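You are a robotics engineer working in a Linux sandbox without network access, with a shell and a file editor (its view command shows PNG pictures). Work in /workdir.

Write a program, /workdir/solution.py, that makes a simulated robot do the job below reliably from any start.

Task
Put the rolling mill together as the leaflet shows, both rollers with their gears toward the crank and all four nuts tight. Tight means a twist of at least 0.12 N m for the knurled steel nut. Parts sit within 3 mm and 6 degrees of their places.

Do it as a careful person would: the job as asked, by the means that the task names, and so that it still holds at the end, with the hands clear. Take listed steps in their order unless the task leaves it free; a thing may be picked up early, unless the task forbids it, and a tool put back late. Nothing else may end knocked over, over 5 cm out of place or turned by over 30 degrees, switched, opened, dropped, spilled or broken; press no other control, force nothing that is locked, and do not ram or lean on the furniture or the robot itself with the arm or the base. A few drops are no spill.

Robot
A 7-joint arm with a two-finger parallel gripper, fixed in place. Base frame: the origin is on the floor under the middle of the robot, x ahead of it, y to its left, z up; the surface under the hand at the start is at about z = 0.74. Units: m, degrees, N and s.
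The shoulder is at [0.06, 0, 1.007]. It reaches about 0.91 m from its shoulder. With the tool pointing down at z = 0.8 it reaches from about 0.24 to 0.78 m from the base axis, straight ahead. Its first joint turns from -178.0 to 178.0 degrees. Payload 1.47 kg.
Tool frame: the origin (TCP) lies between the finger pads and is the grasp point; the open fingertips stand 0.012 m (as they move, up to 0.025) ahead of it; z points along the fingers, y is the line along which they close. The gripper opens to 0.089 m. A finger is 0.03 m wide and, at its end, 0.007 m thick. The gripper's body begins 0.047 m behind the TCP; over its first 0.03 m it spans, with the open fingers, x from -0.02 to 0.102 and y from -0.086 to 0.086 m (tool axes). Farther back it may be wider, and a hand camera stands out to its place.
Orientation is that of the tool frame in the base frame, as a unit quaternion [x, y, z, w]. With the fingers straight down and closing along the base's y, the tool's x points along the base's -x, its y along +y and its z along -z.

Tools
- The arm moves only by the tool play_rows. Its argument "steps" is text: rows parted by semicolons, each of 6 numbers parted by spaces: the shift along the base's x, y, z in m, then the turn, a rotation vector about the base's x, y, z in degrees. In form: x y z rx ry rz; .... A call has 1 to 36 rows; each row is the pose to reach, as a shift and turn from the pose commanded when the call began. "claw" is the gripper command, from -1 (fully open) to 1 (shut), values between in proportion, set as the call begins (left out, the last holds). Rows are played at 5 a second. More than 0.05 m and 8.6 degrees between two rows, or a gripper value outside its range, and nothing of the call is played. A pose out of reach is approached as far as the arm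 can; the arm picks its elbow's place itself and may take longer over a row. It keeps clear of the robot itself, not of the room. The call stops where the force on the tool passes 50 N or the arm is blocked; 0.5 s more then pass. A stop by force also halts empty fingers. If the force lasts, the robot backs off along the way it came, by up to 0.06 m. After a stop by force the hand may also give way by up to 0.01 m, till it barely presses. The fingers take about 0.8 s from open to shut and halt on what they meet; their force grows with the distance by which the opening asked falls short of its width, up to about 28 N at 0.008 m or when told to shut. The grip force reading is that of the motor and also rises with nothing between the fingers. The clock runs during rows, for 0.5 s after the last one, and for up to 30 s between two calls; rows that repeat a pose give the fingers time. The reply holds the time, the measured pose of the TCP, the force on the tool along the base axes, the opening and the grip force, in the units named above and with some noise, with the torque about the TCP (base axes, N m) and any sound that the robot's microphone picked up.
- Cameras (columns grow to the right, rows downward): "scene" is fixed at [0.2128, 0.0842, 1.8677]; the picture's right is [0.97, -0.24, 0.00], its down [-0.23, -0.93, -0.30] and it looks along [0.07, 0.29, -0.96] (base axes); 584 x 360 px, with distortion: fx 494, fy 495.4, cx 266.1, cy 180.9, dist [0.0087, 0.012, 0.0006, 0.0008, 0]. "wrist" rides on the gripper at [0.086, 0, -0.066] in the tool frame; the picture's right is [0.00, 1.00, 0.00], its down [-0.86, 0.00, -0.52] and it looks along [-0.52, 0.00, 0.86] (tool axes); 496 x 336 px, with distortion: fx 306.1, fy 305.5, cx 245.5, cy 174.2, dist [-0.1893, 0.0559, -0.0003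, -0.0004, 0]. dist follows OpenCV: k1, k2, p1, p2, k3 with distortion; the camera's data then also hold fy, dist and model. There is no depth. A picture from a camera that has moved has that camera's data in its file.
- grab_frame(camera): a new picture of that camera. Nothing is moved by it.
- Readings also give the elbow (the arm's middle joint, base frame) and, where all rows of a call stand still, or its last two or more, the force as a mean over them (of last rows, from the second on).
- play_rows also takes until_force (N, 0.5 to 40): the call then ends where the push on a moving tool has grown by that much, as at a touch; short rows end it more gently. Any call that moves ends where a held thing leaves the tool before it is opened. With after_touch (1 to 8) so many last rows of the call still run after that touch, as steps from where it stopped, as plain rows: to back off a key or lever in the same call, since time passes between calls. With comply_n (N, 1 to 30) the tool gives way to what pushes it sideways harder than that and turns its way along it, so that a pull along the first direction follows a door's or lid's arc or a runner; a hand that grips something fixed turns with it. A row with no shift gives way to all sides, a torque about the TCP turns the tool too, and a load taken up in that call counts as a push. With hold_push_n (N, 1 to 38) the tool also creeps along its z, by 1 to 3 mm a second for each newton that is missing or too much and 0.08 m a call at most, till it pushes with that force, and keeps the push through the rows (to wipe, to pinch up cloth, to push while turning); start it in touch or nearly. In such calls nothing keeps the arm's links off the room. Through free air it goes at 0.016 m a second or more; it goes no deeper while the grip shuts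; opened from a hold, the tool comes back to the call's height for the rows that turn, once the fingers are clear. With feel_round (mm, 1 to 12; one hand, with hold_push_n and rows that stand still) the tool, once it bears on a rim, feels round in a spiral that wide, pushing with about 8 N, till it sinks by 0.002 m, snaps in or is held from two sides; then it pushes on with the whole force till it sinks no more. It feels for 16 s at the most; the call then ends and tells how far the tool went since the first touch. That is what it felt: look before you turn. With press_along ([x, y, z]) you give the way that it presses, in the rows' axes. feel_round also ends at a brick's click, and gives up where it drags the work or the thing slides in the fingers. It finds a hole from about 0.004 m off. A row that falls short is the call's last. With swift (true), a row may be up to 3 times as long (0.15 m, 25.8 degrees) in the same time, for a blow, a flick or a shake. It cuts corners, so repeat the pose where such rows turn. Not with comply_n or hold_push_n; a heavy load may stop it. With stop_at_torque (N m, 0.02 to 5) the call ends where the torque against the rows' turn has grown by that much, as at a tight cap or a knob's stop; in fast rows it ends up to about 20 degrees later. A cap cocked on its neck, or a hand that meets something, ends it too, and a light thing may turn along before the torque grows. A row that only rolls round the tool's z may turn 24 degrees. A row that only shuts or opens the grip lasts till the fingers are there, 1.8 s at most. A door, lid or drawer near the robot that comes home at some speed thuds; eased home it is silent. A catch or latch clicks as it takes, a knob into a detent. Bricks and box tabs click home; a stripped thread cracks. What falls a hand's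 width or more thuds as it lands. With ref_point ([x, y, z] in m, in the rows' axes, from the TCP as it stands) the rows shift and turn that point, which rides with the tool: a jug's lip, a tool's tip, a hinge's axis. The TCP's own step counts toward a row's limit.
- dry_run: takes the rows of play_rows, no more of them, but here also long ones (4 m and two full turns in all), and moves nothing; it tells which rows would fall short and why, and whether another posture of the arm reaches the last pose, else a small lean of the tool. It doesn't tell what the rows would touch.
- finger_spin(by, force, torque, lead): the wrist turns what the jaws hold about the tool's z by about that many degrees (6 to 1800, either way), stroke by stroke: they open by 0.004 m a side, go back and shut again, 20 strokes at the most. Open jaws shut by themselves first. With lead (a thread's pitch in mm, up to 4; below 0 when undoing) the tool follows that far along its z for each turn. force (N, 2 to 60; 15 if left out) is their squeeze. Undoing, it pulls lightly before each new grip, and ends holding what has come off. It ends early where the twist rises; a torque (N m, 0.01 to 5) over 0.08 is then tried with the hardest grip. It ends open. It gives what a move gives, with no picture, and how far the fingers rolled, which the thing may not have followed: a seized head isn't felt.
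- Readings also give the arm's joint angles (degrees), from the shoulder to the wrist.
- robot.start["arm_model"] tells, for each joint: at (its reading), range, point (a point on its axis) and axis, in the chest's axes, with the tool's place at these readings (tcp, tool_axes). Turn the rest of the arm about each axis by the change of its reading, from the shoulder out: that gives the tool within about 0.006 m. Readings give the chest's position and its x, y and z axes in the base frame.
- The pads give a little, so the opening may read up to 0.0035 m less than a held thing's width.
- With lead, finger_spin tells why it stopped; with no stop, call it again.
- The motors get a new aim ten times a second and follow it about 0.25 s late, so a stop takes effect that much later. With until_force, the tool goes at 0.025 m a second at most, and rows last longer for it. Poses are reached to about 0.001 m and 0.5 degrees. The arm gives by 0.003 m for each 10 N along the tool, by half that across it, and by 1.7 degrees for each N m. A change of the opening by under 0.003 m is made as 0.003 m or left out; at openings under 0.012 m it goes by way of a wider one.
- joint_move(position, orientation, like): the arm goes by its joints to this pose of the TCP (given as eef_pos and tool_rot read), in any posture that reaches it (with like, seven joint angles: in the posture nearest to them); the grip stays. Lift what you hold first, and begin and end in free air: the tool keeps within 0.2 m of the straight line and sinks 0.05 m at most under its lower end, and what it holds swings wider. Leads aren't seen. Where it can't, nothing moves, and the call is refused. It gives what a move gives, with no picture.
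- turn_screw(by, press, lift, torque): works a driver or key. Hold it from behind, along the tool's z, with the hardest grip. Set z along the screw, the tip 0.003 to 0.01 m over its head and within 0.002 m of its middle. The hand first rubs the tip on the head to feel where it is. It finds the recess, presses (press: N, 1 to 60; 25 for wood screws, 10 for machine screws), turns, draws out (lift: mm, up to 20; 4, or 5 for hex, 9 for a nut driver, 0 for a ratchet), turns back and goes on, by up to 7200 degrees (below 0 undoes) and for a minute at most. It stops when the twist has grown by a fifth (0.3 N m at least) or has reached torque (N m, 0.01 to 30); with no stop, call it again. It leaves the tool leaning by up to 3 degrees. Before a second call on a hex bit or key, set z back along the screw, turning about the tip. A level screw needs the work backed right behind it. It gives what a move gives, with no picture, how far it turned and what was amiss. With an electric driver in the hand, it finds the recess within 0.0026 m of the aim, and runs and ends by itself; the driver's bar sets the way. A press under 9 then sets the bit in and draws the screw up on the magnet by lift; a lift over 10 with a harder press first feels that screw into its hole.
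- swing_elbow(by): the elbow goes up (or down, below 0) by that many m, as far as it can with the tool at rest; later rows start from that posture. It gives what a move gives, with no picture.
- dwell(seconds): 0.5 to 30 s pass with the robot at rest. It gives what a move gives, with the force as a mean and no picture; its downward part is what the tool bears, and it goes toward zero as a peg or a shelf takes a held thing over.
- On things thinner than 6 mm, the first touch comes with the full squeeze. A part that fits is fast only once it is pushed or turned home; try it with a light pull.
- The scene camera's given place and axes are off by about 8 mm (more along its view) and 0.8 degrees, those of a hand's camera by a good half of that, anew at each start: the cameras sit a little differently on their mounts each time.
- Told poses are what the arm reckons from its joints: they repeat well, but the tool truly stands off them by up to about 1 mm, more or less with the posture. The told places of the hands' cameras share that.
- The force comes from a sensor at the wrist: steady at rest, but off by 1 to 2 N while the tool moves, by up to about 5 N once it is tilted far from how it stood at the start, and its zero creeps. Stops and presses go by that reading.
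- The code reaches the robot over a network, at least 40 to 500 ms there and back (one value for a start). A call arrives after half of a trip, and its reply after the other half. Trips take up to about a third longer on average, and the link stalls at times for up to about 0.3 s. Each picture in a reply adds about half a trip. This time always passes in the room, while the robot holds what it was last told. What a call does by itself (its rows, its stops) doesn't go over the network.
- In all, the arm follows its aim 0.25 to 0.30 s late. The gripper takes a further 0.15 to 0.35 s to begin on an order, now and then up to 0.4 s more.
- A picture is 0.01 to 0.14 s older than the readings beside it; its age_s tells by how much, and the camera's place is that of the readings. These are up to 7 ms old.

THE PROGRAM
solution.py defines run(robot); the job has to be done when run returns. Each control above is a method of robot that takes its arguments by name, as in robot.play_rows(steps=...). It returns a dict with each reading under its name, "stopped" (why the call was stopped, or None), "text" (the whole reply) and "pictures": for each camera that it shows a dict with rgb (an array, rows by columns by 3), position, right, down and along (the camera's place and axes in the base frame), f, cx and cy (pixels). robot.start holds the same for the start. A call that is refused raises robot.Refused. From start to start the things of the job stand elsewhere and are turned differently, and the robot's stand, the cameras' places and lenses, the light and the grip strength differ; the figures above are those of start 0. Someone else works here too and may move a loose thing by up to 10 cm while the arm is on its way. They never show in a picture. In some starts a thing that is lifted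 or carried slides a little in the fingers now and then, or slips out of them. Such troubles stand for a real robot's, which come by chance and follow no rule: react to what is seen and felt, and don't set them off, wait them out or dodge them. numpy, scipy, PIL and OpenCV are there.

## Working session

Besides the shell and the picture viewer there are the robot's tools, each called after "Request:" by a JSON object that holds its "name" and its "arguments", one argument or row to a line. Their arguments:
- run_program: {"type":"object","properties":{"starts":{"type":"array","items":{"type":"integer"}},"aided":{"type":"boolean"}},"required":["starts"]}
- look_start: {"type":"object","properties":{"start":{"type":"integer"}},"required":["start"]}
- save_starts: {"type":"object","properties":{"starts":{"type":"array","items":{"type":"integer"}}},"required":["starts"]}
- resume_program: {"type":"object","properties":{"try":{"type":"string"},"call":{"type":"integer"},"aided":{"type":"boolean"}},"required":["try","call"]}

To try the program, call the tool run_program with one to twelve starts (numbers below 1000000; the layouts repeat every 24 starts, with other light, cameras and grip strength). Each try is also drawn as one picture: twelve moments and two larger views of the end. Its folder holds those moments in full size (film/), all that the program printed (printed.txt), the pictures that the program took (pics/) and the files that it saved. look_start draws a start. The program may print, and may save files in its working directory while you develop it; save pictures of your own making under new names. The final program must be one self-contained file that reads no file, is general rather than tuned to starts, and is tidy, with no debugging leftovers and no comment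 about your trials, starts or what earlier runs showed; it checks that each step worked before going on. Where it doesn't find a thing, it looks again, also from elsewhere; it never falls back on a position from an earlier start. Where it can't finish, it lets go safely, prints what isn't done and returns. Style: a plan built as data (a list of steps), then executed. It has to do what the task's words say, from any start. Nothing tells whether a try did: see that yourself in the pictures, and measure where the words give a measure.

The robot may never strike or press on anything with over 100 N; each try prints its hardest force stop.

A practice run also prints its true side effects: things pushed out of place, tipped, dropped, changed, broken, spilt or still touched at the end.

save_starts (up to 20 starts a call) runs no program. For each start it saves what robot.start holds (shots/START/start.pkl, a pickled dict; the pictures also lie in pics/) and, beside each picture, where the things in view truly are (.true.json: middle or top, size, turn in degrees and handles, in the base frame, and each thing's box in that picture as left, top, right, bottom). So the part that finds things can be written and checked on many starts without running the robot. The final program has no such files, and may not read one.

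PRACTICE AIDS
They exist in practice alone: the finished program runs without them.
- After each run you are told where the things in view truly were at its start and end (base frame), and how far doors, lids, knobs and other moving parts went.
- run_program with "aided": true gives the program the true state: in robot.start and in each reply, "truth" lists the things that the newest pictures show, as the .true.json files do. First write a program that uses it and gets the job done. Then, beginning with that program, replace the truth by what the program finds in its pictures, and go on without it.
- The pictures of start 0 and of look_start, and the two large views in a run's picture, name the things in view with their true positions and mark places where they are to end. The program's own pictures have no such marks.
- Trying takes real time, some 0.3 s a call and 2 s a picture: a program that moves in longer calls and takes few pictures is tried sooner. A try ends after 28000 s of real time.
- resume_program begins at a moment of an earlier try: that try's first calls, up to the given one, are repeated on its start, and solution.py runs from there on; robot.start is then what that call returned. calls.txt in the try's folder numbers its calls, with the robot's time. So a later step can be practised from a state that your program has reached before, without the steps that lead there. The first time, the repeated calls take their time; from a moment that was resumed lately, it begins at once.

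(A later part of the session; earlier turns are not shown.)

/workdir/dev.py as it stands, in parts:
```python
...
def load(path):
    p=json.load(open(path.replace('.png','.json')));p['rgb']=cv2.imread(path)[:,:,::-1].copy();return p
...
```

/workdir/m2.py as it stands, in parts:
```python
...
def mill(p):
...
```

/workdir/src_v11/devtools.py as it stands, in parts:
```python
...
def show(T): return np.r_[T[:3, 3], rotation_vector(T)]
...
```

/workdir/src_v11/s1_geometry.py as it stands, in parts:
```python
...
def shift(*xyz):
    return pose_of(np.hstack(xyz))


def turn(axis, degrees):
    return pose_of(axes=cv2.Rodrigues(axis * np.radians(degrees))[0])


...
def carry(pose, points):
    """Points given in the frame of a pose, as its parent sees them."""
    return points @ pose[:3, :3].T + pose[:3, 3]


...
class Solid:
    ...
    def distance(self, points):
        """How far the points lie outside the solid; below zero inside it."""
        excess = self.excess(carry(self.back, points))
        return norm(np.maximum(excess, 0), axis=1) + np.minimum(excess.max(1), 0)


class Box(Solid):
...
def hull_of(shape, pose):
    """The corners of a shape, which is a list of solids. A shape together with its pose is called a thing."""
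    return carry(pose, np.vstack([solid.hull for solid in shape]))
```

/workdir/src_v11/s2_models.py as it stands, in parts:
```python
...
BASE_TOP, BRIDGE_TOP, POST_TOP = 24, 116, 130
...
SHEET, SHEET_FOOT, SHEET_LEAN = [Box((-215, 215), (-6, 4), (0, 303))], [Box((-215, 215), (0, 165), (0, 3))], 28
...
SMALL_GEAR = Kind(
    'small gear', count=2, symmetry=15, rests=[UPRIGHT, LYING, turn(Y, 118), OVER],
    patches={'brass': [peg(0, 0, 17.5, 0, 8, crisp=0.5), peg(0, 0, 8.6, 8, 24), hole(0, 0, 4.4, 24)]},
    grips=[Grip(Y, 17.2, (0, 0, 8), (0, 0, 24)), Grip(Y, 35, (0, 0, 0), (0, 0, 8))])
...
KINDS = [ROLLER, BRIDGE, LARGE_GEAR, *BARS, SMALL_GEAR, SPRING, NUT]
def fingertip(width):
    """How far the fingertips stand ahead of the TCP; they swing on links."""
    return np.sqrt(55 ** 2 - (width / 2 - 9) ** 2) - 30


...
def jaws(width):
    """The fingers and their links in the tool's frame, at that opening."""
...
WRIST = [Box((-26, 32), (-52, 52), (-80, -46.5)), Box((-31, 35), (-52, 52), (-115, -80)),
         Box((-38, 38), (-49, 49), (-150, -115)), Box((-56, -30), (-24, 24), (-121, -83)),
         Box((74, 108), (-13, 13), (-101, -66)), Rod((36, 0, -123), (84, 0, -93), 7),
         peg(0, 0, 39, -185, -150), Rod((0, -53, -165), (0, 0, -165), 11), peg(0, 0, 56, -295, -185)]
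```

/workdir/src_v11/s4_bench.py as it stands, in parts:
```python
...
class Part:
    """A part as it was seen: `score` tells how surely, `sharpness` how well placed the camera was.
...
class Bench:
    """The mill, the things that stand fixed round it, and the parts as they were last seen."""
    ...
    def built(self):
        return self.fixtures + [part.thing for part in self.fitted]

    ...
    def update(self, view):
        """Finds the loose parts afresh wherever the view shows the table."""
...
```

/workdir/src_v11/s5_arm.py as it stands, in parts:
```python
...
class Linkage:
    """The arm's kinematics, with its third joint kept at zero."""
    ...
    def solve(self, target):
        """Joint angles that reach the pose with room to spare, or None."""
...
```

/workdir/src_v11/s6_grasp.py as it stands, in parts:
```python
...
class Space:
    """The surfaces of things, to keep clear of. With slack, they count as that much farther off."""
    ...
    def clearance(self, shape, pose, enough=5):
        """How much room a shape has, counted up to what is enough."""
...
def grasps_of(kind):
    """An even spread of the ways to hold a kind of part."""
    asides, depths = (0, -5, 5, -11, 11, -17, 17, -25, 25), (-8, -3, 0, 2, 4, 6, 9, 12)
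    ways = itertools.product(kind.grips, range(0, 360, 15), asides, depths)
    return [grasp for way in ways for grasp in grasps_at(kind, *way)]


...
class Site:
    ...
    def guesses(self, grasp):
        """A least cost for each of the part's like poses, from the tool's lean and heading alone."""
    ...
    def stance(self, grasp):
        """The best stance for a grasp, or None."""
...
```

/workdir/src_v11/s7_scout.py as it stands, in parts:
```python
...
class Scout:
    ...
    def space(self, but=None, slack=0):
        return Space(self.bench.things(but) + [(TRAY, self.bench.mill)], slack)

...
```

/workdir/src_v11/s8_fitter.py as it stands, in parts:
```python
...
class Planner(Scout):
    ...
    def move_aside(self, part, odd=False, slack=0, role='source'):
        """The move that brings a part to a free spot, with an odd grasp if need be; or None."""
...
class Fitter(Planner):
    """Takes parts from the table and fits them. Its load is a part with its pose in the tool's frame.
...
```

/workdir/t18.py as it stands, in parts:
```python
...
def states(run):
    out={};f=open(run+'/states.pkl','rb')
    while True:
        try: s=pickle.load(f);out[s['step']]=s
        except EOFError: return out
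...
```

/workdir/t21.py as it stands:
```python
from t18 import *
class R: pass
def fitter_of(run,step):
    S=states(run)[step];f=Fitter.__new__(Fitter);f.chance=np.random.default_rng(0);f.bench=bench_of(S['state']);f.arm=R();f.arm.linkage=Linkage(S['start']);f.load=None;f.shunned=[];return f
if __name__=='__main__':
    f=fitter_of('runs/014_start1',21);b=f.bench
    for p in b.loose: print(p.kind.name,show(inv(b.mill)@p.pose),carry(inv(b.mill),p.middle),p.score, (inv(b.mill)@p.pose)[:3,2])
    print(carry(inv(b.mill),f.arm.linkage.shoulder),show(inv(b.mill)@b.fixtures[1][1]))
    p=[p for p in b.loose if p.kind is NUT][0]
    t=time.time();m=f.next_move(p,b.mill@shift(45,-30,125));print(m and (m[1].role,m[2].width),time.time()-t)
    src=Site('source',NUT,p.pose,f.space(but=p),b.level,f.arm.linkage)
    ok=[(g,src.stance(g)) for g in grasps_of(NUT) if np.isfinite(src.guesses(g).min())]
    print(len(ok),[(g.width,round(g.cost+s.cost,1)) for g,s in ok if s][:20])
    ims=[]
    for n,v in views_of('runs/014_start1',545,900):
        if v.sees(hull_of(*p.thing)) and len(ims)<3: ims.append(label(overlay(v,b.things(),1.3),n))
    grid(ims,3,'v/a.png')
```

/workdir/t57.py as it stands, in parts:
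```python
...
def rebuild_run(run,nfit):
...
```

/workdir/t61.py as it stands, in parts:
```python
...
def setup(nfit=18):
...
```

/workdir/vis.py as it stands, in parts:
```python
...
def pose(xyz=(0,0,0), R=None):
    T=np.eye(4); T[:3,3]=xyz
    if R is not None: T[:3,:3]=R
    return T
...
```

View /workdir/runs/035_start12/film.png

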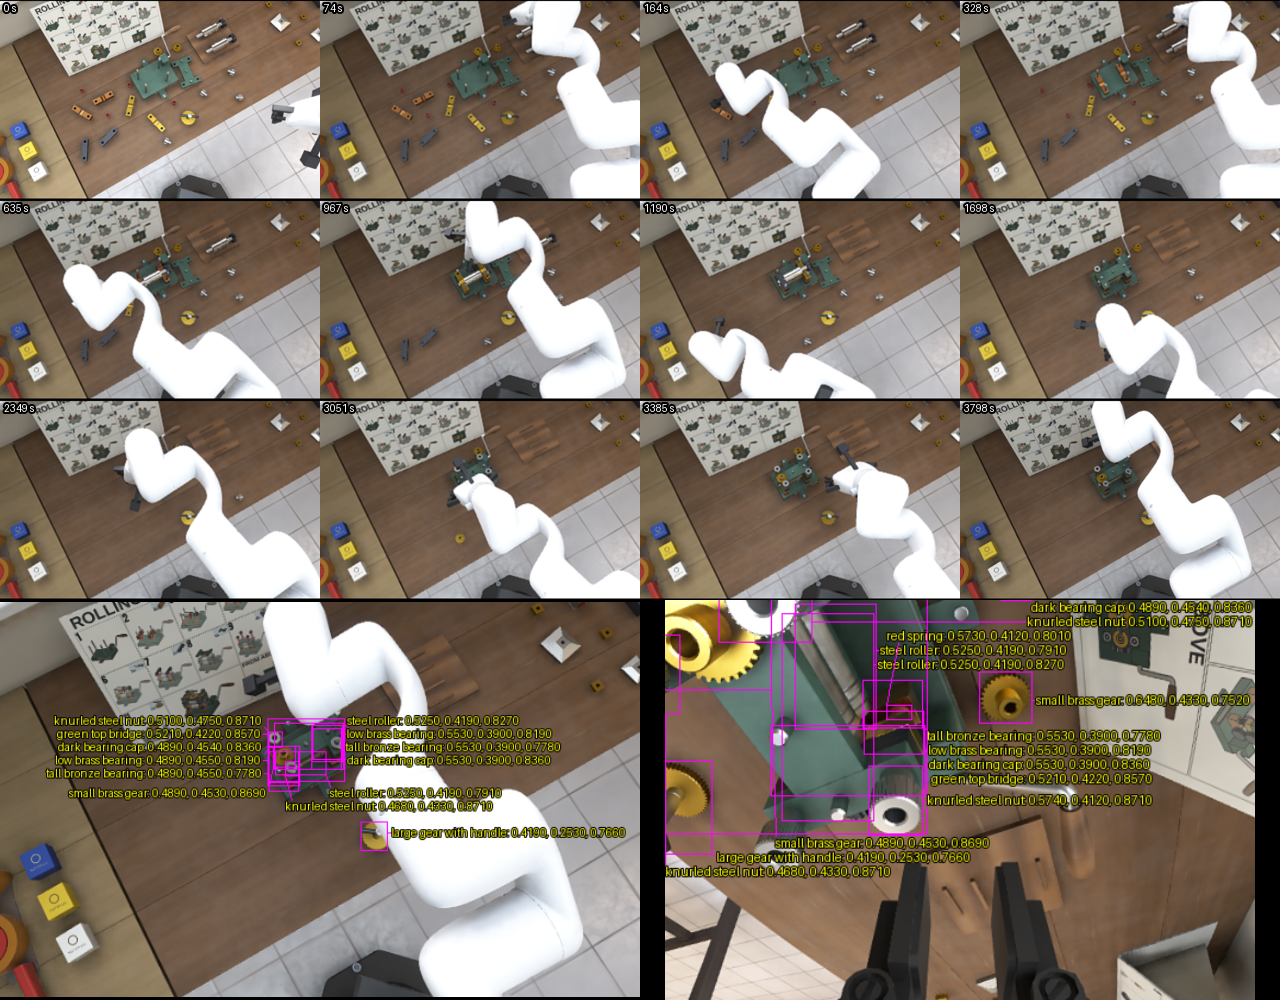

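```bash
cd /workdir && cat > t62.py <<'E'
from t61 import *
for nfit in (0,10,13,17):
    f,b,mk0,fs=setup(nfit)
    print('nfit',nfit,[(p.kind.name,carry(inv(b.mill),p.middle).round()) for p in b.loose if p.kind is SMALL_GEAR])
    for part in [p for p in b.loose if p.kind is SMALL_GEAR]:
        for odd in (False,True):
            t=time.time();m=f.move_aside(part,odd=odd)
            if not m: print('  ',odd,None,time.time()-t);continue
            st=m.source.stance(m.grasp);T=inv(b.mill)@st.tool
            print('  ',odd,m.grasp.width,m.grasp.opening,'tcp',T[:3,3],'z',T[:3,2],'x',T[:3,0],'via',(inv(b.mill)@st.via)[:3,3],'cost %.1f'%st.cost,'J',f.arm.linkage.solve(st.tool),'room',m.source.space.clearance(m.grasp.hand,st.tool),time.time()-t)
            break
E
timeout 550 python t62.py; cat src/s4_bench.py
```

```text
nfit 0 []
nfit 10 []
nfit 13 []
nfit 17 []


# --------------------------------------------------------------------- what is on the bench

LIKELY, SURE = 0.5, 0.68


@dataclass(eq=False)
class Part:
    """A part as it was seen: `score` tells how surely, `sharpness` how well placed the camera was.

    One that is `askew` is in none of its rests: it leans on something or lies on it.
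    """
    kind: Kind
    pose: np.ndarray
    score: float = 1.0
    sharpness: float = 0.0
    askew: bool = False

    @property
    def middle(self):
        return carry(self.pose, self.kind.middle)

    @property
    def thing(self):
        return self.kind.shape, self.pose

    def turned(self, degrees):
        return shift(self.middle) @ turn(Z, degrees) @ shift(-self.middle) @ self.pose

    def rolled(self, axis, degrees):
        return self.pose @ shift(self.kind.middle) @ turn(axis, degrees) @ shift(-self.kind.middle)

    @property
    def period(self):
        """The turn about the vertical after which the part looks the same."""
        return self.kind.symmetry if abs(self.pose[2, 2]) > 0.99 else 360


def covered(view, things):
    """The pixels that lie off the picture, on the hand or on one of the things."""
    mask = view.blind | grown(view.silhouette(*view.hand), 4)
    for shape, pose in things:
        if view.sees(hull_of(shape, pose)):
            mask = mask | grown(view.silhouette(shape, pose), 2)
    return mask


class Bench:
    """The mill, the things that stand fixed round it, and the parts as they were last seen."""

    def __init__(self, mill):
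        self.mill, self.level = mill, mill[2, 3]
        self.fixtures = [(MILL, mill)]
        self.fitted, self.loose, self.upset = [], [], set()

    def built(self):
        return self.fixtures + [part.thing for part in self.fitted]

    def things(self, but=None):
        return self.built() + [part.thing for part in self.loose if part is not but]

    def known(self):
        return [part for part in self.fitted + self.loose if part.score > SURE]

    def lacks(self, kind):
        return sum(part.kind is kind for part in self.known()) < kind.count

    def rests(self, kind):
        """The ways in which a kind of part may lie; once it is among the upset ones, that is any way."""
        return kind.rests if kind in self.upset else kind.rests[:1]

    def find_leaflet(self, views):
        """Places the leaflet by the two corners on which it stands."""
        grid = np.stack(np.meshgrid(np.arange(-480, 400, 2.0), np.arange(110, 320, 2.0), 0), -1)[:, :, 0]
        votes = 0
        for view in views:
            evidence = np.where(covered(view, self.fixtures), 0, view.colours['paper'] - 0.5)
            votes += sample(evidence, view.pixels(grid, self.mill))
        paper = np.uint8(votes > 0)
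        for operation, size in ((cv2.MORPH_OPEN, 2), (cv2.MORPH_CLOSE, 3), (cv2.MORPH_OPEN, 3)):
            paper = cv2.morphologyEx(paper, operation, np.ones((size, size)))
        count, labels, stats, _ = cv2.connectedComponentsWithStats(paper)
        if count < 2:
            return False
        points = grid[labels == 1 + stats[1:, 4].argmax()]
        left, right = (points[(points @ (side, 1, 0)).argmin()] for side in (0.6, -0.6))
        sheet = self.mill @ shift((left + right) / 2) @ turn(Z, heading(right - left)) @ turn(X, -SHEET_LEAN)
        self.fixtures += [(SHEET, sheet), (SHEET_FOOT, sheet @ turn(X, SHEET_LEAN))]
        return True

    def lay(self, kind, rest, point):
        """A part in that rest with its middle over the point, on the table or on the tray."""
        on_tray = TRAY[0].distance(carry(inv(self.mill), point)[None] * (1, 1, 0) + 3 * Z)[0] < -2
        return Part(kind, shift(point[:2] - carry(rest, kind.middle)[:2], self.level + TRAY_LIFT * on_tray) @ rest)

    def round_about(self, part):
        """What may stand between the camera and a part."""
        return [thing for thing in self.things(but=part) if norm(thing[1][:3, 3] - part.middle) < 250]

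    def off_limits(self, view):
        """The pixels that show no place on the bench."""
        floor = view.on_level(np.dstack(np.indices(view.blind.shape)[::-1]), self.level)
        return BENCH.excess(carry(inv(self.mill @ BENCH.frame), floor)).max(2) > 0

    def explained(self, view):
        """The pixels that can't show an unknown part: those on a known thing count only if they have its colour."""
        masked = self.off_limits(view) | covered(view, [(MILL_STEEL, self.mill), *self.fixtures[1:]])
        coats = [(*patch, part.pose) for part in self.known() for patch in part.kind.patches.items()]
        for colour, shape, pose in [('green', MILL_BASE, self.mill), *coats]:
            if view.sees(hull_of(shape, pose)):
                tinted = grown(np.uint8(view.colours[colour] > 0.3), 1) if colour else True
                masked |= grown(view.silhouette(shape, pose), 3) & tinted
        return masked

    def settle(self, view, part, masked, play=8):
        """The resting part as the view shows it: the best of several fits near the pose that it has."""
        kind, fits = part.kind, []
        turns, freedoms = ([0], 'xy') if part.period < 90 else ([0, -3, 3, -6, 6], 'xyc')
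        near = self.round_about(part)
        for pose in [part.pose] + [match(view, kind.patches, [part.turned(a)], play, masked)[1] for a in turns]:
            pose, share = fit([view], kind.shape, pose, freedoms, (4, 3, 2, 1.5), colour=kind.colour, others=near)
            fits.append((share, *agreement(view, kind.patches, pose, masked), pose))
        share, score, shown, pose = max(fits, key=lambda found: found[0] + found[1] / 2)
        sharpness = view.scale(part.middle) * (shown * np.cos(np.radians(view.slant(part.middle)))) ** 2
        return Part(kind, pose, score * min(1, shown / 0.8) * min(1.25, 0.5 + share), sharpness)

    def search(self, view, part, masked, play):
        """The part, in the same rest but turned any way, as it best explains the view; or None."""
        poses = [part.turned(yaw) for yaw in range(0, part.period - 5, 12)]
        score, pose = match(view, part.kind.patches, poses, play, masked)
        return self.settle(view, Part(part.kind, pose), masked) if score > 0.35 else None

    def sight(self, view, kind, blob, masked):
        """The parts of that kind, one for each of its rests at most, that could explain a patch of its colour."""
        play, area, middle = blob
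        spot = view.on_level(middle, self.level + 10)
        parts = [self.lay(kind, rest, spot) for rest in self.rests(kind) if view.slant(spot) < 42]
        return [self.search(view, part, masked, play) for part in parts
                if 0.3 < area / max(view.silhouette(kind.patches[kind.colour], part.pose).sum(), 1) < 8]

    def odd_spots(self, kind, views):
        """The places where the views show a kind's colour with no known thing to explain it, the likeliest first."""
        found, spots = [], []
        for view in views:
            for _, area, middle in blobs(view, kind.colour, self.explained(view)):
                spot = view.on_level(middle, self.level + 20)
                usual = view.silhouette(kind.patches[kind.colour], self.lay(kind, kind.rests[0], spot).pose).sum()
                if 0.2 < area / max(usual, 1) < 3 and BENCH.distance(carry(inv(self.mill), spot[None]))[0] < -30:
                    found.append((abs(np.log(area / usual)) + view.slant(spot) / 30, spot))
        for _, spot in sorted(found, key=lambda pair: pair[0]):
            if all(norm(spot - other) > 40 for other in spots):
                spots.append(spot)
        return spots

    def examine(self, kind, point, views):
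        """Finds the part of that kind near a point by views from all round, the first from above; or None.

        It is taken to be in one of its rests unless another pose does clearly better.
        """
        if alike := [part for part in self.loose if part.kind is kind and norm(part.middle - point) < 30]:
            self.loose.remove(min(alike, key=lambda part: norm(part.middle - point)))
        masks = [self.explained(view) for view in views]
        near = self.built() + [part.thing for part in self.loose
                               if part.score > SURE and norm(part.middle - point) < 150]

        def merit(guess):
            fits = [fit([view], *guess.thing, 'xy', (2, 1.5), colour=kind.colour, others=near) for view in views]
            return np.mean([share + np.prod(agreement(view, kind.patches, pose, masked)) / 2
                            for view, masked, (pose, share) in zip(views, masks, fits)]) - 0.1 * guess.askew

        def best_from(seeds):
            fits = [fit(views, kind.shape, pose, 'xyzabc', (6, 4, 3, 2, 1.5), colour=kind.colour, others=near)
                    for pose in seeds]
            return [Part(kind, pose, askew=True) for pose, _ in sorted(fits, key=lambda pair: -pair[1])[:4]]

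        resting = [self.search(views[0], self.lay(kind, rest, point), masks[0], 14) for rest in kind.rests]
        rated = [(merit(guess), guess) for guess in resting if guess]
        if not any(value > 1 for value, _ in rated):
            sight = views[0].pose[:3, 3] - point
            raised = [shift(sight / sight[2] * height) @ guess.pose for _, guess in rated for height in (8, 16, 24, 34)]
            guesses = best_from(raised + climb(views, masks, kind, point, 20))
            guesses += best_from([guess.rolled(axis, angle) for guess in guesses[:2]
                                  for axis in (X, Y, Z) for angle in (90, 180, 270)])
            rated += [(merit(guess), guess) for guess in guesses]
        dev_examine(self, kind, point, views, rated)  #DEV
        rated = [(value, guess) for value, guess in rated if value > 0.6 or not guess.askew and guess.score > LIKELY]
        if not rated:
            return None
        _, best = max(rated, key=lambda pair: pair[0])
        self.loose = [part for part in self.loose if part.score > SURE or norm(part.middle - best.middle) > 40] + [best]
        return best

    def height_of(self, part, highest, views):
        """How far above its place on the mill the views show a part, or None if they don't show it there."""
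        kind, found = part.kind, []
        skin = np.vstack([solid.cloud for solid in kind.patches[kind.colour]])
        others = [thing for thing in self.built() if thing[1] is not part.pose]
        for height in (0, *range(5, int(highest) + 5, 3)):
            pose, rows = shift(0, 0, height) @ part.pose, []
            for view in views:
                shown = visible(view, carry(pose, skin), [(kind.shape, pose)] + others)
                tint = sample(view.colours[kind.colour], view.pixels(skin, pose)[None])[0] @ shown / max(shown.sum(), 1)
                _, share = fit([view], kind.shape, pose, 'xy', (2, 1.5), others=others, stiffness=20)
                rows.append((tint, share, shown.sum() + 1e-6))
            tint, share = np.average(np.array(rows)[:, :2], axis=0, weights=np.array(rows)[:, 2])
            found.append((tint + share + 0.12 * (height == 0), height))
        merit, height = max(found)
        log(' seated', len(views), 'at 0: %.2f' % found[0][0], 'above: %.2f h %d' % max(found[1:]), quiet=True)  #DEV
        return height if merit > 0.92 else None

    def update(self, view):
        """Finds the loose parts afresh wherever the view shows the table."""
        masked = self.off_limits(view) | covered(view, self.built())
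        doubted = [part for part in self.loose if view.sees(hull_of(*part.thing)) and view.slant(part.middle) < 40
                   and agreement(view, part.kind.patches, part.pose, masked)[1] > 0.8]
        self.loose = [part for part in self.loose if part not in doubted]
        for _ in range(2):
            rest = masked | covered(view, [part.thing for part in self.loose])
            found = [part for kind in KINDS for blob in blobs(view, kind.colour, rest)
                     for part in self.sight(view, kind, blob, rest) if part and part.score > LIKELY]
            self.admit(view, sorted(found, key=lambda part: (0.35 - part.score) * view.silhouette(*part.thing).sum()))
        for old in doubted:
            same = [part for part in self.loose if part.kind is old.kind and norm(part.middle - old.middle) < 6]
            if same and old.sharpness * old.score > same[0].sharpness * same[0].score:
                self.loose[self.loose.index(same[0])] = old
            elif not same and agreement(view, old.kind.patches, old.pose, masked)[0] > 0.3 and old.score > SURE:
                self.admit(view, [old])

    def admit(self, view, parts):
        """Adds those of the parts, in their order, that don't lie where another one does."""
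        for part in parts:
            inside = view.silhouette(*part.thing) > 0
            taken = sum(view.silhouette(*other.thing) for other in self.loose if norm(other.middle - part.middle) < 100)
            if (inside * taken > 0).sum() < 0.3 * inside.sum():
                self.loose.append(part)
```

```bash
cd /workdir && cat t57.py | head -40; python - <<'E'
import json
d=json.load(open('shots/12/pics/000_scene.true.json'))
print(json.dumps(d)[:3000])
E
```

```text
"""rebuild bench of a final-build run from its pictures"""
from t18 import *
def rebuild_run(run,nfit):
    fs=sorted(glob.glob(run+'/pics/*_wrist.png'),key=lambda f:int(os.path.basename(f).split('_')[0]))[1:]
    v0=View(load(fs[0]));wood=wood_colour(v0.rgb);M=spot_mill(v0);M=fit([v0],MILL,M,'xyc',(8,5,3),colour='green')[0]
    def mk(f,c=np.eye(4)):
        v=View(load(f),c,wood);v.hand=(jaws(89),v.told@inv(MOUNT));return v
    V=[mk(f) for f in fs[1:9]]
    (M,),_=calibrate(V,[(MILL_BASE,M)],(30,20,12,8),'green');(M,),sh=calibrate(V,[(MILL,M)],(6,4,3,2,1.5));c=inv(V[0].told)@V[0].pose
    b=Bench(M);S=[mk(f,c) for f in fs[9:19]];b.find_leaflet(S)
    b.fitted=[Part(s[2],M@s[3]) for s in PLAN[2:2+nfit]]
    return b,lambda n:mk(f'{run}/pics/{n:03d}_wrist.png',c)
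def sheet(views,items,out,sc=2,size=110,cols=5):
    ims=[]
    for tag,p in items:
        for v in views:
            c=v.pixels(p.middle);ims.append(label(overlay(v,[p.thing],sc,roi=(c[0],c[1],size,size)),tag))
    grid(ims,len(views),out)
if __name__=='__main__':
    b,mk=rebuild_run('runs/028_start125',8)
    S=[mk(n) for n in (632,635,638,643,646,649,652,655,659,662)]
    for v in S: b.update(v)
    print([(p.kind.name,carry(inv(b.mill),p.middle)[:2].round().tolist()) for p in b.loose])
    for k in KINDS: print(k.name,[carry(inv(b.mill),p)[:2].round().tolist() for p in b.odd_spots(k,S)])
    q=[p for p in b.loose if p.kind is LOW_BEARING][0];print(q.score);spot=q.middle;b.loose.remove(q);V=[mk(n) for n in (612,619,622,652)]
    t=time.time();p=b.examine(LOW_BEARING,spot,V);print(time.time()-t,p.middle,p.askew)
    G=sorted(EX[-1][-1],key=lambda g:-g[0]);print([(round(m,2),g.askew) for m,g in G])
    sheet(V,[('%.2f'%m,g) for m,g in G[:3]],'v/a.png',2.5,130)
{"time_s": 0.0, "things": [{"name": "tall bronze bearing", "centre": [0.328, 0.645, 0.753], "size": [0.02, 0.08, 0.026], "yaw": 165.0, "tilt": 0, "foot_top_z": [0.74, 0.766], "box": [130, 190, 170, 218]}, {"name": "low brass bearing", "centre": [0.367, 0.364, 0.748], "size": [0.02, 0.08, 0.016], "yaw": 149.0, "tilt": 0, "foot_top_z": [0.74, 0.756], "box": [269, 204, 302, 239]}, {"name": "dark bearing cap", "centre": [0.199, 0.592, 0.749], "size": [0.02, 0.08, 0.018], "yaw": -74.0, "tilt": 0, "foot_top_z": [0.74, 0.758], "box": [149, 252, 162, 292]}, {"name": "tall bronze bearing", "centre": [0.403, 0.584, 0.753], "size": [0.02, 0.08, 0.026], "yaw": 44.0, "tilt": 0, "foot_top_z": [0.74, 0.766], "box": [169, 163, 209, 191]}, {"name": "low brass bearing", "centre": [0.403, 0.477, 0.748], "size": [0.02, 0.08, 0.016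], "yaw": 94.0, "tilt": 0, "foot_top_z": [0.74, 0.756], "box": [230, 172, 247, 211]}, {"name": "dark bearing cap", "centre": [0.268, 0.522, 0.749], "size": [0.02, 0.08, 0.018], "yaw": 61.0, "tilt": 0, "foot_top_z": [0.74, 0.758], "box": [180, 231, 216, 266]}, {"name": "steel roller", "centre": [0.732, 0.202, 0.765], "size": [0.035, 0.035, 0.13], "yaw": 43.0, "tilt": 90, "foot_top_z": [0.748, 0.783], "box": [374, 59, 432, 97]}, {"name": "steel roller", "centre": [0.784, 0.254, 0.765], "size": [0.035, 0.035, 0.13], "yaw": 43.0, "tilt": 90, "foot_top_z": [0.748, 0.783], "box": [357, 31, 413, 70]}, {"name": "red spring", "centre": [0.41, 0.676, 0.75], "size": [0.015, 0.015, 0.02], "yaw": -106.0, "tilt": 0, "foot_top_z": [0.74, 0.76], "box": [145, 159, 154, 168]}, {"name": "red spring", "centre": [0.46, 0.319, 0.75], "size": [0.015, 0.015, 0.02], "yaw": 41.0, "tilt": 0, "foot_top_z": [0.74, 0.76], "box": [314, 181, 322, 190]}, {"name": "red spring", "centre": [0.345, 0.55, 0.75], "size": [0.015, 0.015, 0.02], "yaw": -106.0, "tilt": 0, "foot_top_z": [0.74, 0.76], "box": [193, 204, 201, 212]}, {"name": "red spring", "centre": [0.482, 0.505, 0.75], "size": [0.015, 0.015, 0.02], "yaw": -151.0, "tilt": 0, "foot_top_z": [0.74, 0.76], "box": [232, 149, 240, 157]}, {"name": "green top bridge", "centre": [0.594, 0.304, 0.752], "size": [0.112, 0.08, 0.024], "yaw": 37.0, "tilt": 0, "foot_top_z": [0.74, 0.764], "box": [312, 100, 367, 160]}, {"name": "small brass gear", "centre": [0.648, 0.433, 0.752], "size": [0.034, 0.034, 0.024], "yaw": -138.0, "tilt": 0, "foot_top_z": [0.74, 0.764], "box": [280, 84, 297, 101]}, {"name": "small brass gear", "centre": [0.684, 0.363, 0.752], "size": [0.034, 0.034, 0.024], "yaw": -49.0, "tilt": 0, "foot_top_z": [0.74, 0.764], "box": [315, 77, 331, 95]}, {"name":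 "large gear with handle", "centre": [0.419, 0.253, 0.766], "size": [0.068, 0.052, 0.052], "yaw": -81.0, "tilt": 0, "foot_top_z": [0.74, 0.792], "box": [329, 199, 363, 226]}]}
```

```bash
cd /workdir && cat > t62.py <<'E'
from t61 import *
def prep(nfit):
    f,b,mk0,fs=setup(nfit)
    for n in fs[10:20]: b.update(mk0(n))
    return f,b
if __name__=='__main__':
  f,b=prep(0)
  print([(p.kind.name,carry(inv(b.mill),p.middle).round()) for p in b.loose])
  print('mill',show(b.mill),'leaflet',show(inv(b.mill)@b.fixtures[1][1]),'shoulder',carry(inv(b.mill),f.arm.linkage.shoulder))
  pickle.dump((b.mill,b.fixtures[1][1],[(p.kind.name,p.pose) for p in b.loose]),open('l12.pkl','wb'))
  full=setup(17)[1].fitted
  for nfit in (0,17):
    b.fitted=full[:nfit]
    for part in [p for p in b.loose if p.kind is SMALL_GEAR]:
        print(nfit,carry(inv(b.mill),part.middle).round())
        for odd in (False,True):
            t=time.time();m=f.move_aside(part,odd=odd)
            if not m: print('  ',odd,None,time.time()-t);continue
            st=m.source.stance(m.grasp);T=inv(b.mill)@st.tool
            print('  ',odd,m.grasp.width,m.grasp.opening,'tcp',T[:3,3],'z',T[:3,2],'x',T[:3,0],'via',(inv(b.mill)@st.via)[:3,3],'cost %.1f'%st.cost,'J',f.arm.linkage.solve(st.tool),'room',m.source.space.clearance(m.grasp.hand,st.tool),time.time()-t)
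            break
E
timeout 550 python t62.py
```

```text
[('low bearing', array([ -68., -149.,    8.])), ('large gear', array([  48., -192.,   26.])), ('nut', array([ -66., -232.,   11.])), ('bridge', array([135., -33.,  12.])), ('nut', array([ 257., -221.,   11.])), ('spring', array([  30., -116.,   10.])), ('roller', array([305., -10.,  25.])), ('nut', array([ 148., -142.,   11.])), ('nut', array([ 288., -120.,   11.])), ('roller', array([305.,  68.,  25.])), ('small gear', array([158.,  73.,  12.])), ('small gear', array([82., 97., 12.])), ('spring', array([-85.,  30.,  10.])), ('low bearing', array([-122.,  -45.,    8.])), ('tall bearing', array([-197.,   32.,   13.])), ('spring', array([-257.,  102.,   10.])), ('tall bearing', array([-294.,   22.,   13.])), ('bearing cap', array([-249., -107.,    9.])), ('bearing cap', array([-348., -106.,    9.])), ('spring', array([-214.,  -34.,   10.]))]
mill [521.4  420.72 740.15   0.     0.   -44.89] leaflet [-64.   169.     0.   -27.99   1.01  -4.04] shoulder [ -30.03 -623.67  266.85]
0 [158.  73.  12.]
   False 17.2 25.2 tcp [159.23  66.95  38.21] z [-0.07  0.25 -0.97] x [-0.25  0.93  0.26] via [159.23  66.95  98.21] cost 0.5 J [ 27.99  53.04   0.    73.14  11.91  41.65 -40.05] room 5 2.2297003269195557
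0 [82. 97. 12.]
   False None 1.6698400974273682
   True 17.2 25.2 tcp [ 67.14 100.12  38.59] z [ 0.23  0.04 -0.97] x [ 0.91 -0.35  0.2 ] via [54.72 98.17 97.13] cost 2.4 J [ 41.2   69.05   0.    41.26 -13.97  67.34 111.68] room 2.905418273437242 7.395815849304199
17 [158.  73.  12.]
   False 17.2 25.2 tcp [159.23  66.95  38.21] z [-0.07  0.25 -0.97] x [-0.25  0.93  0.26] via [159.23  66.95  98.21] cost 0.5 J [ 27.99  53.04   0.    73.14  11.91  41.65 -40.05] room 5 0.5811817646026611
17 [82. 97. 12.]
   False None 2.1635758876800537
   True None 9.573575019836426
```

```bash
cd /workdir && cat > t63.py <<'E'
from t61 import *
from scipy.optimize import differential_evolution
M,L,loose=pickle.load(open('l12.pkl','rb'))
f,b,mk0,fs=setup(17)
K={k.name:k for k in KINDS}
part=[Part(K[n],p) for n,p in loose if n=='small gear'][1]
full=b.fitted
grip=SMALL_GEAR.grips[0]
for nfit,lim in ((17,8),(17,16),(0,8)):
    b.fitted=full[:nfit];space=f.space()
    def tool_of(x):
        yaw,angle,aside,deep,a,c=x
        tip=fingertip(grip.width)
        return part.pose@turn(Z,yaw)@grip.frame@turn(Y,angle)@turn(np.array([a,0,c+1e-9]),1)@shift(aside,0,deep-tip)
    def room(T,hand):
        least=9
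        back=inv(T)
        for solid in hand:
            near=space.tree.query_ball_point(carry(T,solid.frame[:3,3]),solid.radius+9)
            if near: least=min(least,solid.distance(carry(back,space.tree.data[near])).min())
        return least
    def cost(x):
        T=tool_of(x);hand=WRIST+jaws(22)
        w=norm(carry(T,-250*Z)-f.arm.linkage.shoulder)
        r=room(T,hand)
        low=hull_of(hand,T)[:,2].min()-b.level-8.5
        pen=0
        if r>-6 and f.arm.linkage.solve(T) is None: pen=3+max(w-715,0)/5
        elif r<=-6: pen=3+max(w-715,0)/5
        return -min(r,low+3)+pen
    t=time.time()
    res=differential_evolution(cost,[(0,360),(130,230),(-17,17),(-3,9),(-lim,lim),(0,0.01)],seed=1,maxiter=40,popsize=12,polish=False)
    T=inv(b.mill)@tool_of(res.x)
    print(nfit,lim,res.fun,res.x,'tcp',T[:3,3],'z',T[:3,2],'x',T[:3,0],f.arm.linkage.solve(tool_of(res.x)),time.time()-t,flush=True)
E
timeout 550 python t63.py
```

```text
17 8 -1.8324608345679962 [321.76 156.68 -13.31  -2.99   1.42   0.  ] tcp [83.29 98.22 46.96] z [ 0.4   0.02 -0.92] x [-0.91 -0.11 -0.4 ] [ 42.95  69.73   0.    40.19 -24.89  69.73 -89.81] 13.743083953857422
17 16 -1.8709705778627939 [322.26 154.96 -14.62  -2.58   1.78   0.01] tcp [83.69 98.45 47.16] z [ 0.42  0.02 -0.91] x [-0.9  -0.11 -0.42] [ 43.41  69.94   0.    40.15 -26.75  69.94 -89.09] 13.934430599212646
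0 8 -4.62087627109504 [334.14 149.12 -14.46  -2.72   7.86   0.  ] tcp [ 79.41 100.44  46.99] z [ 0.53  0.04 -0.85] x [-0.81 -0.28 -0.51] [ 45.55  70.38   0.    41.05 -33.98  70.1  -94.08] 11.15339207649231
```

```bash
cd /workdir && for d in runs/025_* runs/034_* runs/035_*; do echo -n "$d:$(ls $d/pics 2>/dev/null | wc -l) "; done; echo; df -h /workdir | tail -1; cat build.py; cat edit.py; cat src/devtools.py; cat t18.py | head -30
```

```text
runs/025_start72:482 runs/025_start73:446 runs/025_start74:518 runs/025_start75:404 runs/025_start76:396 runs/025_start77:396 runs/025_start78:430 runs/025_start79:408 runs/025_start80:740 runs/025_start81:526 runs/025_start82:396 runs/025_start83:396 runs/034_start120:544 runs/034_start125:476 runs/034_start264:396 runs/034_start265:404 runs/034_start266:430 runs/034_start267:556 runs/034_start268:396 runs/034_start270:402 runs/034_start271:450 runs/034_start272:396 runs/034_start273:480 runs/034_start275:592 runs/035_start12:518 runs/035_start13:426 runs/035_start14:426 runs/035_start15:410 runs/035_start16:424 runs/035_start17:500 runs/035_start18:396 runs/035_start19:516 runs/035_start20:420 runs/035_start21:396 runs/035_start22:408 runs/035_start23:402 
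/dev/vda        252G  9.1G   73G  12% /
"""build.py [final] [resume=runs/NNN_startS:step] [stop=N]"""
import sys,glob,pickle,base64,re
args=dict((a.split('=')+[''])[:2] for a in sys.argv[1:])
src=''.join(open(f).read() for f in sorted(glob.glob('/workdir/src/s[0-9]_*.py')))
if 'final' in args:
    src=''.join(l for l in src.splitlines(True) if '#DEV' not in l)
else:
    res='None'
    if 'resume' in args:
        d,step=args['resume'].split(':');f=open(d+'/states.pkl','rb')
        while True:
            st=pickle.load(f)
            if st['step']==int(step): break
        res="pickle.loads(base64.b64decode(%r))"%base64.b64encode(pickle.dumps(st))
        print('resume at call',st['calls'])
    src+='\n'+open('/workdir/src/devtools.py').read()+f"RESUME={res}\nSTOP_AT={args.get('stop')}\nCHAOS={args.get('chaos')}\nCHAOS_SEED={args.get('seed',0)}\n"
if 'exp' in args: src+='\n'+open(args['exp']).read()
open('/workdir/solution.py','w').write(src)
compile(src,'solution.py','exec');print(len(src.splitlines()),'lines')
def sub(path,a,b,n=1):
    path='/workdir/src/'+path if not path.startswith('/') else path
    s=open(path).read();assert s.count(a)>=1,(path,a);open(path,'w').write(s.replace(a,b) if n==0 else s.replace(a,b,n))
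def span(path,a,b,new):
    path='/workdir/src/'+path
    s=open(path).read();i=s.index(a);j=s.index(b,i) if b else len(s);open(path,'w').write(s[:i]+new+s[j:])
import pickle, base64, time, os
np.set_printoptions(precision=2, suppress=True, linewidth=200)
_T0 = time.time(); _STEP = [0, 0]; _LOG = []
def log(*a, quiet=False):
    line = ' '.join(str(x) for x in a)
    with open('log.txt', 'a') as f: f.write(line + '\n')
    if not quiet: print(line)
def show(T): return np.r_[T[:3, 3], rotation_vector(T)]
def picture(view, tag, items):
    _STEP[1] += 1
    name = 'dbg_%02d_%03d_%s' % (_STEP[0], _STEP[1], tag)
    log('   pic', name, quiet=True)
    with open('views.pkl', 'ab') as f:
        pickle.dump((name, {**view.raw, 'rgb': cv2.imencode('.png', np.asarray(view.raw['rgb']))[1]}, view.pose, view.hand[1], _F[0].arm.width, _F[0].arm.wood, [([i for i, k in enumerate(KINDS) if k.shape is sh], T) for sh, T in items], _dump(_F[0])), f)
def _part(p): return p and (KINDS.index(p.kind), p.pose, p.score, p.sharpness, p.askew)
def _unpart(t): return t and Part(KINDS[t[0]], *t[1:])
def _dump(f):
    b = f.bench
    return dict(mill=b.mill, sheet=b.fixtures[1][1] if len(b.fixtures) > 1 else None, loose=[_part(p) for p in b.loose], fitted=[_part(p) for p in b.fitted],
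                upset=[KINDS.index(k) for k in b.upset if k], load=_part(f.load), centres=getattr(f, 'centres', None), mounts=f.arm.mounts, mount=f.arm.mount, correction=f.arm.correction, wood=f.arm.wood)
def _restore(f, d):
    f.bench = b = Bench(d['mill'])
    if d['sheet'] is not None: b.fixtures += [(SHEET, d['sheet']), (SHEET_FOOT, d['sheet'] @ turn(X, SHEET_LEAN))]
    b.loose = [_unpart(t) for t in d['loose']]; b.fitted = [_unpart(t) for t in d['fitted']]; f.load = _unpart(d['load'])
    b.upset = {KINDS[k] for k in d.get('upset', (0, 4, 7))}
    f.centres = list(d.get('centres') or [])
    f.arm.mounts, f.arm.mount, f.arm.correction, f.arm.wood = list(d['mounts']), d['mount'], d['correction'], d['wood']
_F = [None]; _CALLS = [0]
class _Counting:
    def __init__(self, robot): self._r = robot; self.Refused = robot.Refused; self.start = robot.start
    def __getattr__(self, name):
        fn = getattr(self._r, name)
        def call(**k):
            _CALLS[0] += 1
            if _CALLS[0] > 4500 or time.time() - _T0 > 4200: log('WATCHDOG', _CALLS[0], time.time() - _T0); raise SystemExit
            r = fn(**k)
            if name == 'grab_frame' and r.get('truth'): _TRUTH.append(r['truth'])
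            if r.get('stopped') and 'as much as was asked' not in r['stopped'] and 'rose to the torque' not in r['stopped'] or 'sound' in r.get('text', ''): log('      !', _CALLS[0], name, r.get('stopped'), [l for l in r['text'].split('\n') if 'sound' in l], quiet=True)
            return r
        return call
def dev_robot(robot):
    robot = _Counting(robot)
    if RESUME:
        robot.start = {**RESUME['start'], **{k: v for k, v in robot._r.play_rows(steps='0 0 0 0 0 0').items() if k != 'pictures'}}
        _CALLS[0] = RESUME['calls'] + 1
    return robot
def dev_step(f, number, name):
    _F[0] = f; _STEP[0] = number
    if RESUME and number < RESUME['step']: return True
    if RESUME and number == RESUME['step']: _restore(f, RESUME['state'])
    if STOP_AT is not None and number >= STOP_AT: return True
    log('== step', number, name, 'call', _CALLS[0], 'clock', f.arm.reply['clock'], 'real %.0f' % (time.time() - _T0), quiet=True)
    if f.bench:
        start = {k: v for k, v in f.robot.start.items() if k in ('arm_model', 'chest position', 'chest axes')}
        start['pictures'] = {'wrist': {k: v for k, v in f.robot.start['pictures']['wrist'].items() if k != 'rgb'}}
        with open('states.pkl', 'ab') as o: pickle.dump(dict(step=number, calls=_CALLS[0], state=_dump(f), start=start), o)
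    return False
_RNG = [None]
def dev_chaos(f):
    if not CHAOS: return
    arm = f.arm
    if _RNG[0] is None: _RNG[0] = np.random.default_rng(int(abs(f.bench.mill[0, 3]) * 100) + CHAOS_SEED)
    rng = _RNG[0]
    if rng.random() > CHAOS.get(f.load.kind.name, CHAOS['*']) or len(f.way_out) < 2: return
    hover = f.way_out[-1]; f.way_out = f.way_out[:-1]; f.rise(); f.way_out = [hover]
    tilt = np.r_[rng.normal(0, 10, 2), 0] * (rng.random() < 0.6); m = carry(arm.pose, f.load.middle)
    arm.go(shift(0, 0, rng.uniform(0, 40)) @ shift(m) @ turn(tilt, 1) @ shift(-m) @ arm.aim)
    arm.play([shift(0, 0, 4 * k) @ arm.aim for k in range(1, 6)], claw=1 - min(f.grasp.width + 6, 89) / 44.5)
    arm.set_jaws(0)
    raise Setback('DEV drop')
_TRUTH = []
def dev_examine(b, kind, point, views, rated):
    f = _F[0]; _STEP[1] += 1; name = 'ex_%02d_%03d' % tuple(_STEP)
    key = {'tall bearing': 'tall', 'low bearing': 'low', 'bearing cap': 'cap', 'small gear': 'small', 'large gear': 'large'}.get(kind.name, kind.name)
    T = [t for ts in _TRUTH[-len(views):] for t in (ts['things'] if isinstance(ts, dict) else ts) if key in t['name'] and 'centre' in t]
    t = min(T, key=lambda t: norm(1000 * np.array(t['centre']) - point), default=None)
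    with open('exams.pkl', 'ab') as o:
        pickle.dump((name, KINDS.index(kind), point, [({**v.raw, 'rgb': cv2.imencode('.png', np.asarray(v.raw['rgb']))[1]}, v.pose, v.hand[1]) for v in views], _dump(f), t, [(m, _part(g)) for m, g in rated]), o)
    best = lambda askew: max([r for r in rated if r[1].askew == askew], key=lambda r: r[0], default=None)
    text = lambda r: 'none' if r is None else '%.2f z%.0f tilt%.0f' % (r[0], r[1].middle[2] - b.level, angle_between(r[1].pose[:3, 2], Z)) + (' err%.1f' % norm(r[1].middle - 1000 * np.array(t['centre'])) if t else '')
    log('  ', name, kind.name, carry(inv(b.mill), point)[:2].round(), 'rest', text(best(False)), '| askew', text(best(True)), '| true', t and ('z%.0f tilt%s' % (1000 * t['centre'][2] - b.level, t.get('tilt'))), quiet=True)
"""roller fits in all pictures vs known tray places"""
from t17 import *
def states(run):
    out={};f=open(run+'/states.pkl','rb')
    while True:
        try: s=pickle.load(f);out[s['step']]=s
        except EOFError: return out
def views_of(run,lo=0,hi=9999):
    S=states(run);st=S[2]['state']
    for f in sorted(glob.glob(run+'/pics/*_wrist.png')):
        n=int(os.path.basename(f).split('_')[0])
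        if lo<=n<=hi:
            v=View(load(f),st['correction'],st['wood']);v.hand=(jaws(89),v.told@inv(st['mount']));yield n,v
def roller_cases():
    for run in ['runs/012_start0']+sorted(glob.glob('runs/014*')):
        S=states(run);b=bench_of(S[2]['state'])
        for n,v in views_of(run,0,S[4]['calls']+14):
            for w in(-7,67):
                T=b.mill@shift(300,w,25)@LYING;p=Part(ROLLER,T)
                m=covered(v,b.fixtures)
                if v.sees(hull_of(*p.thing)) and v.slant(p.middle)<40 and agreement(v,ROLLER.patches,T,m)[1]>.95 and agreement(v,ROLLER.patches,T,m)[0]>.3: yield run,n,v,b,p,m
if __name__=='__main__':
    rng=np.random.default_rng(0);ims=[]
    for run,n,v,b,p,m in roller_cases():
        b.loose=[]
        q=b.settle(v,Part(ROLLER,shift(*rng.normal(0,1.5,2),0)@p.turned(rng.normal(0,2))),m)
        d=show(inv(b.mill)@q.pose@inv(LYING)@shift(0,0,0))-show(inv(b.mill)@p.pose@inv(LYING))
        print(run[-7:],n,'slant %.0f scale %.2f'%(v.slant(p.middle),v.scale(p.middle)),d[[0,1,5]],'%.2f'%q.score)
        c=v.pixels(p.middle);ims.append(label(overlay(v,[q.thing],2,roi=(c[0],c[1],150,150)),f'{run[-1]} {n}'))
    grid(ims[:24],6,'v/a.png')
```

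```bash
cd /workdir && cat > t64.py <<'E'
from t57 import *
out={}
for s in range(72,84):
    S=states(f'runs/025_start{s}');st=S[2]['state']
    out[s%24]=(st['mill'],st['sheet'],[(KINDS[t[0]].name,t[1],t[2]) for t in st['loose']],S[2]['start'])
for s in range(12,24):
    run=f'runs/035_start{s}'
    b,mk=rebuild_run(run,0)
    fs=sorted(int(os.path.basename(f).split('_')[0]) for f in glob.glob(run+'/pics/*_wrist.png'))
    for n in fs[10:20]+fs[2:10]: b.update(mk(n))
    p=f'shots/{s}/start.pkl'
    st=pickle.load(open(p,'rb')) if os.path.exists(p) else None
    out[s]=(b.mill,b.fixtures[1][1],[(p.kind.name,p.pose,p.score) for p in b.loose],st and {k:v for k,v in st.items() if k in ('arm_model','chest position','chest axes')})
    print(s,len(b.loose),bool(st),flush=True)
pickle.dump(out,open('layouts.pkl','wb'))
E
timeout 570 python t64.py
```

```text
12 20 True
13 20 True
14 20 True
15 20 True
16 20 True
17 19 True
18 20 True
19 21 True
20 20 True
21 21 True
22 19 True
23 20 True
```

```bash
cd /workdir && cat > t65.py <<'E'
from t57 import *
from t21 import R
LAY=pickle.load(open('layouts.pkl','rb'));K={k.name:k for k in KINDS}
def fitter(s):
    M,L,loose,st=LAY[s];b=Bench(M);b.fixtures+=[(SHEET,L),(SHEET_FOOT,L@turn(X,SHEET_LEAN))]
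    b.loose=[Part(K[n],p,sc) for n,p,sc in loose]
    f=Fitter.__new__(Fitter);f.chance=np.random.default_rng(0);f.bench=b;f.arm=R();f.arm.linkage=Linkage(st);f.load=None;f.shunned=[]
    return f,b
if __name__=='__main__':
  ST=[Box((-56,56),(-41,41),(BASE_TOP,142)),Box((56,70),(-18,18),(32,104))]
  for s in sorted(LAY):
    f,b=fitter(s);t=time.time();row=[]
    for slack in (0,-2):
        space=Space(b.built()+[(ST,b.mill)],slack)
        for p in b.loose:
            if norm(p.middle-b.mill[:3,3])<260 or slack==0:
                site=f.site('source',p.kind,p.pose,space)
                if not any(site.stance(g) for g in sorted(grasps_of(p.kind),key=lambda g:g.cost+site.guesses(g).min())): row.append((slack,p.kind.name,carry(inv(b.mill),p.middle)[:2].round().tolist(),round(p.score,2)))
    print(s,'%.0f s'%(time.time()-t),row,flush=True)
E
timeout 570 python t65.py
```

```text
0 54 s []
1 12 s [(0, 'nut', [138.0, 142.0], np.float64(0.98)), (-2, 'nut', [138.0, 142.0], np.float64(0.98))]
2 8 s []
3 9 s []
4 9 s []
5 9 s []
6 9 s []
7 7 s []
8 10 s []
9 18 s []
10 12 s [(-2, 'tall bearing', [-68.0, 86.0], np.float32(1.05))]
11 9 s []
12 12 s [(0, 'small gear', [82.0, 97.0], np.float64(0.92)), (-2, 'small gear', [82.0, 97.0], np.float64(0.92))]
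13 12 s [(-2, 'spring', [-35.0, -62.0], np.float32(1.17))]
14 7 s []
15 12 s []
16 9 s []
17 7 s []
18 8 s []
19 12 s [(0, 'bearing cap', [57.0, 72.0], np.float64(0.64)), (-2, 'bearing cap', [57.0, 72.0], np.float64(0.64)), (-2, 'nut', [147.0, 139.0], np.float32(1.08))]
20 7 s []
21 8 s []
22 9 s []
23 9 s []
```

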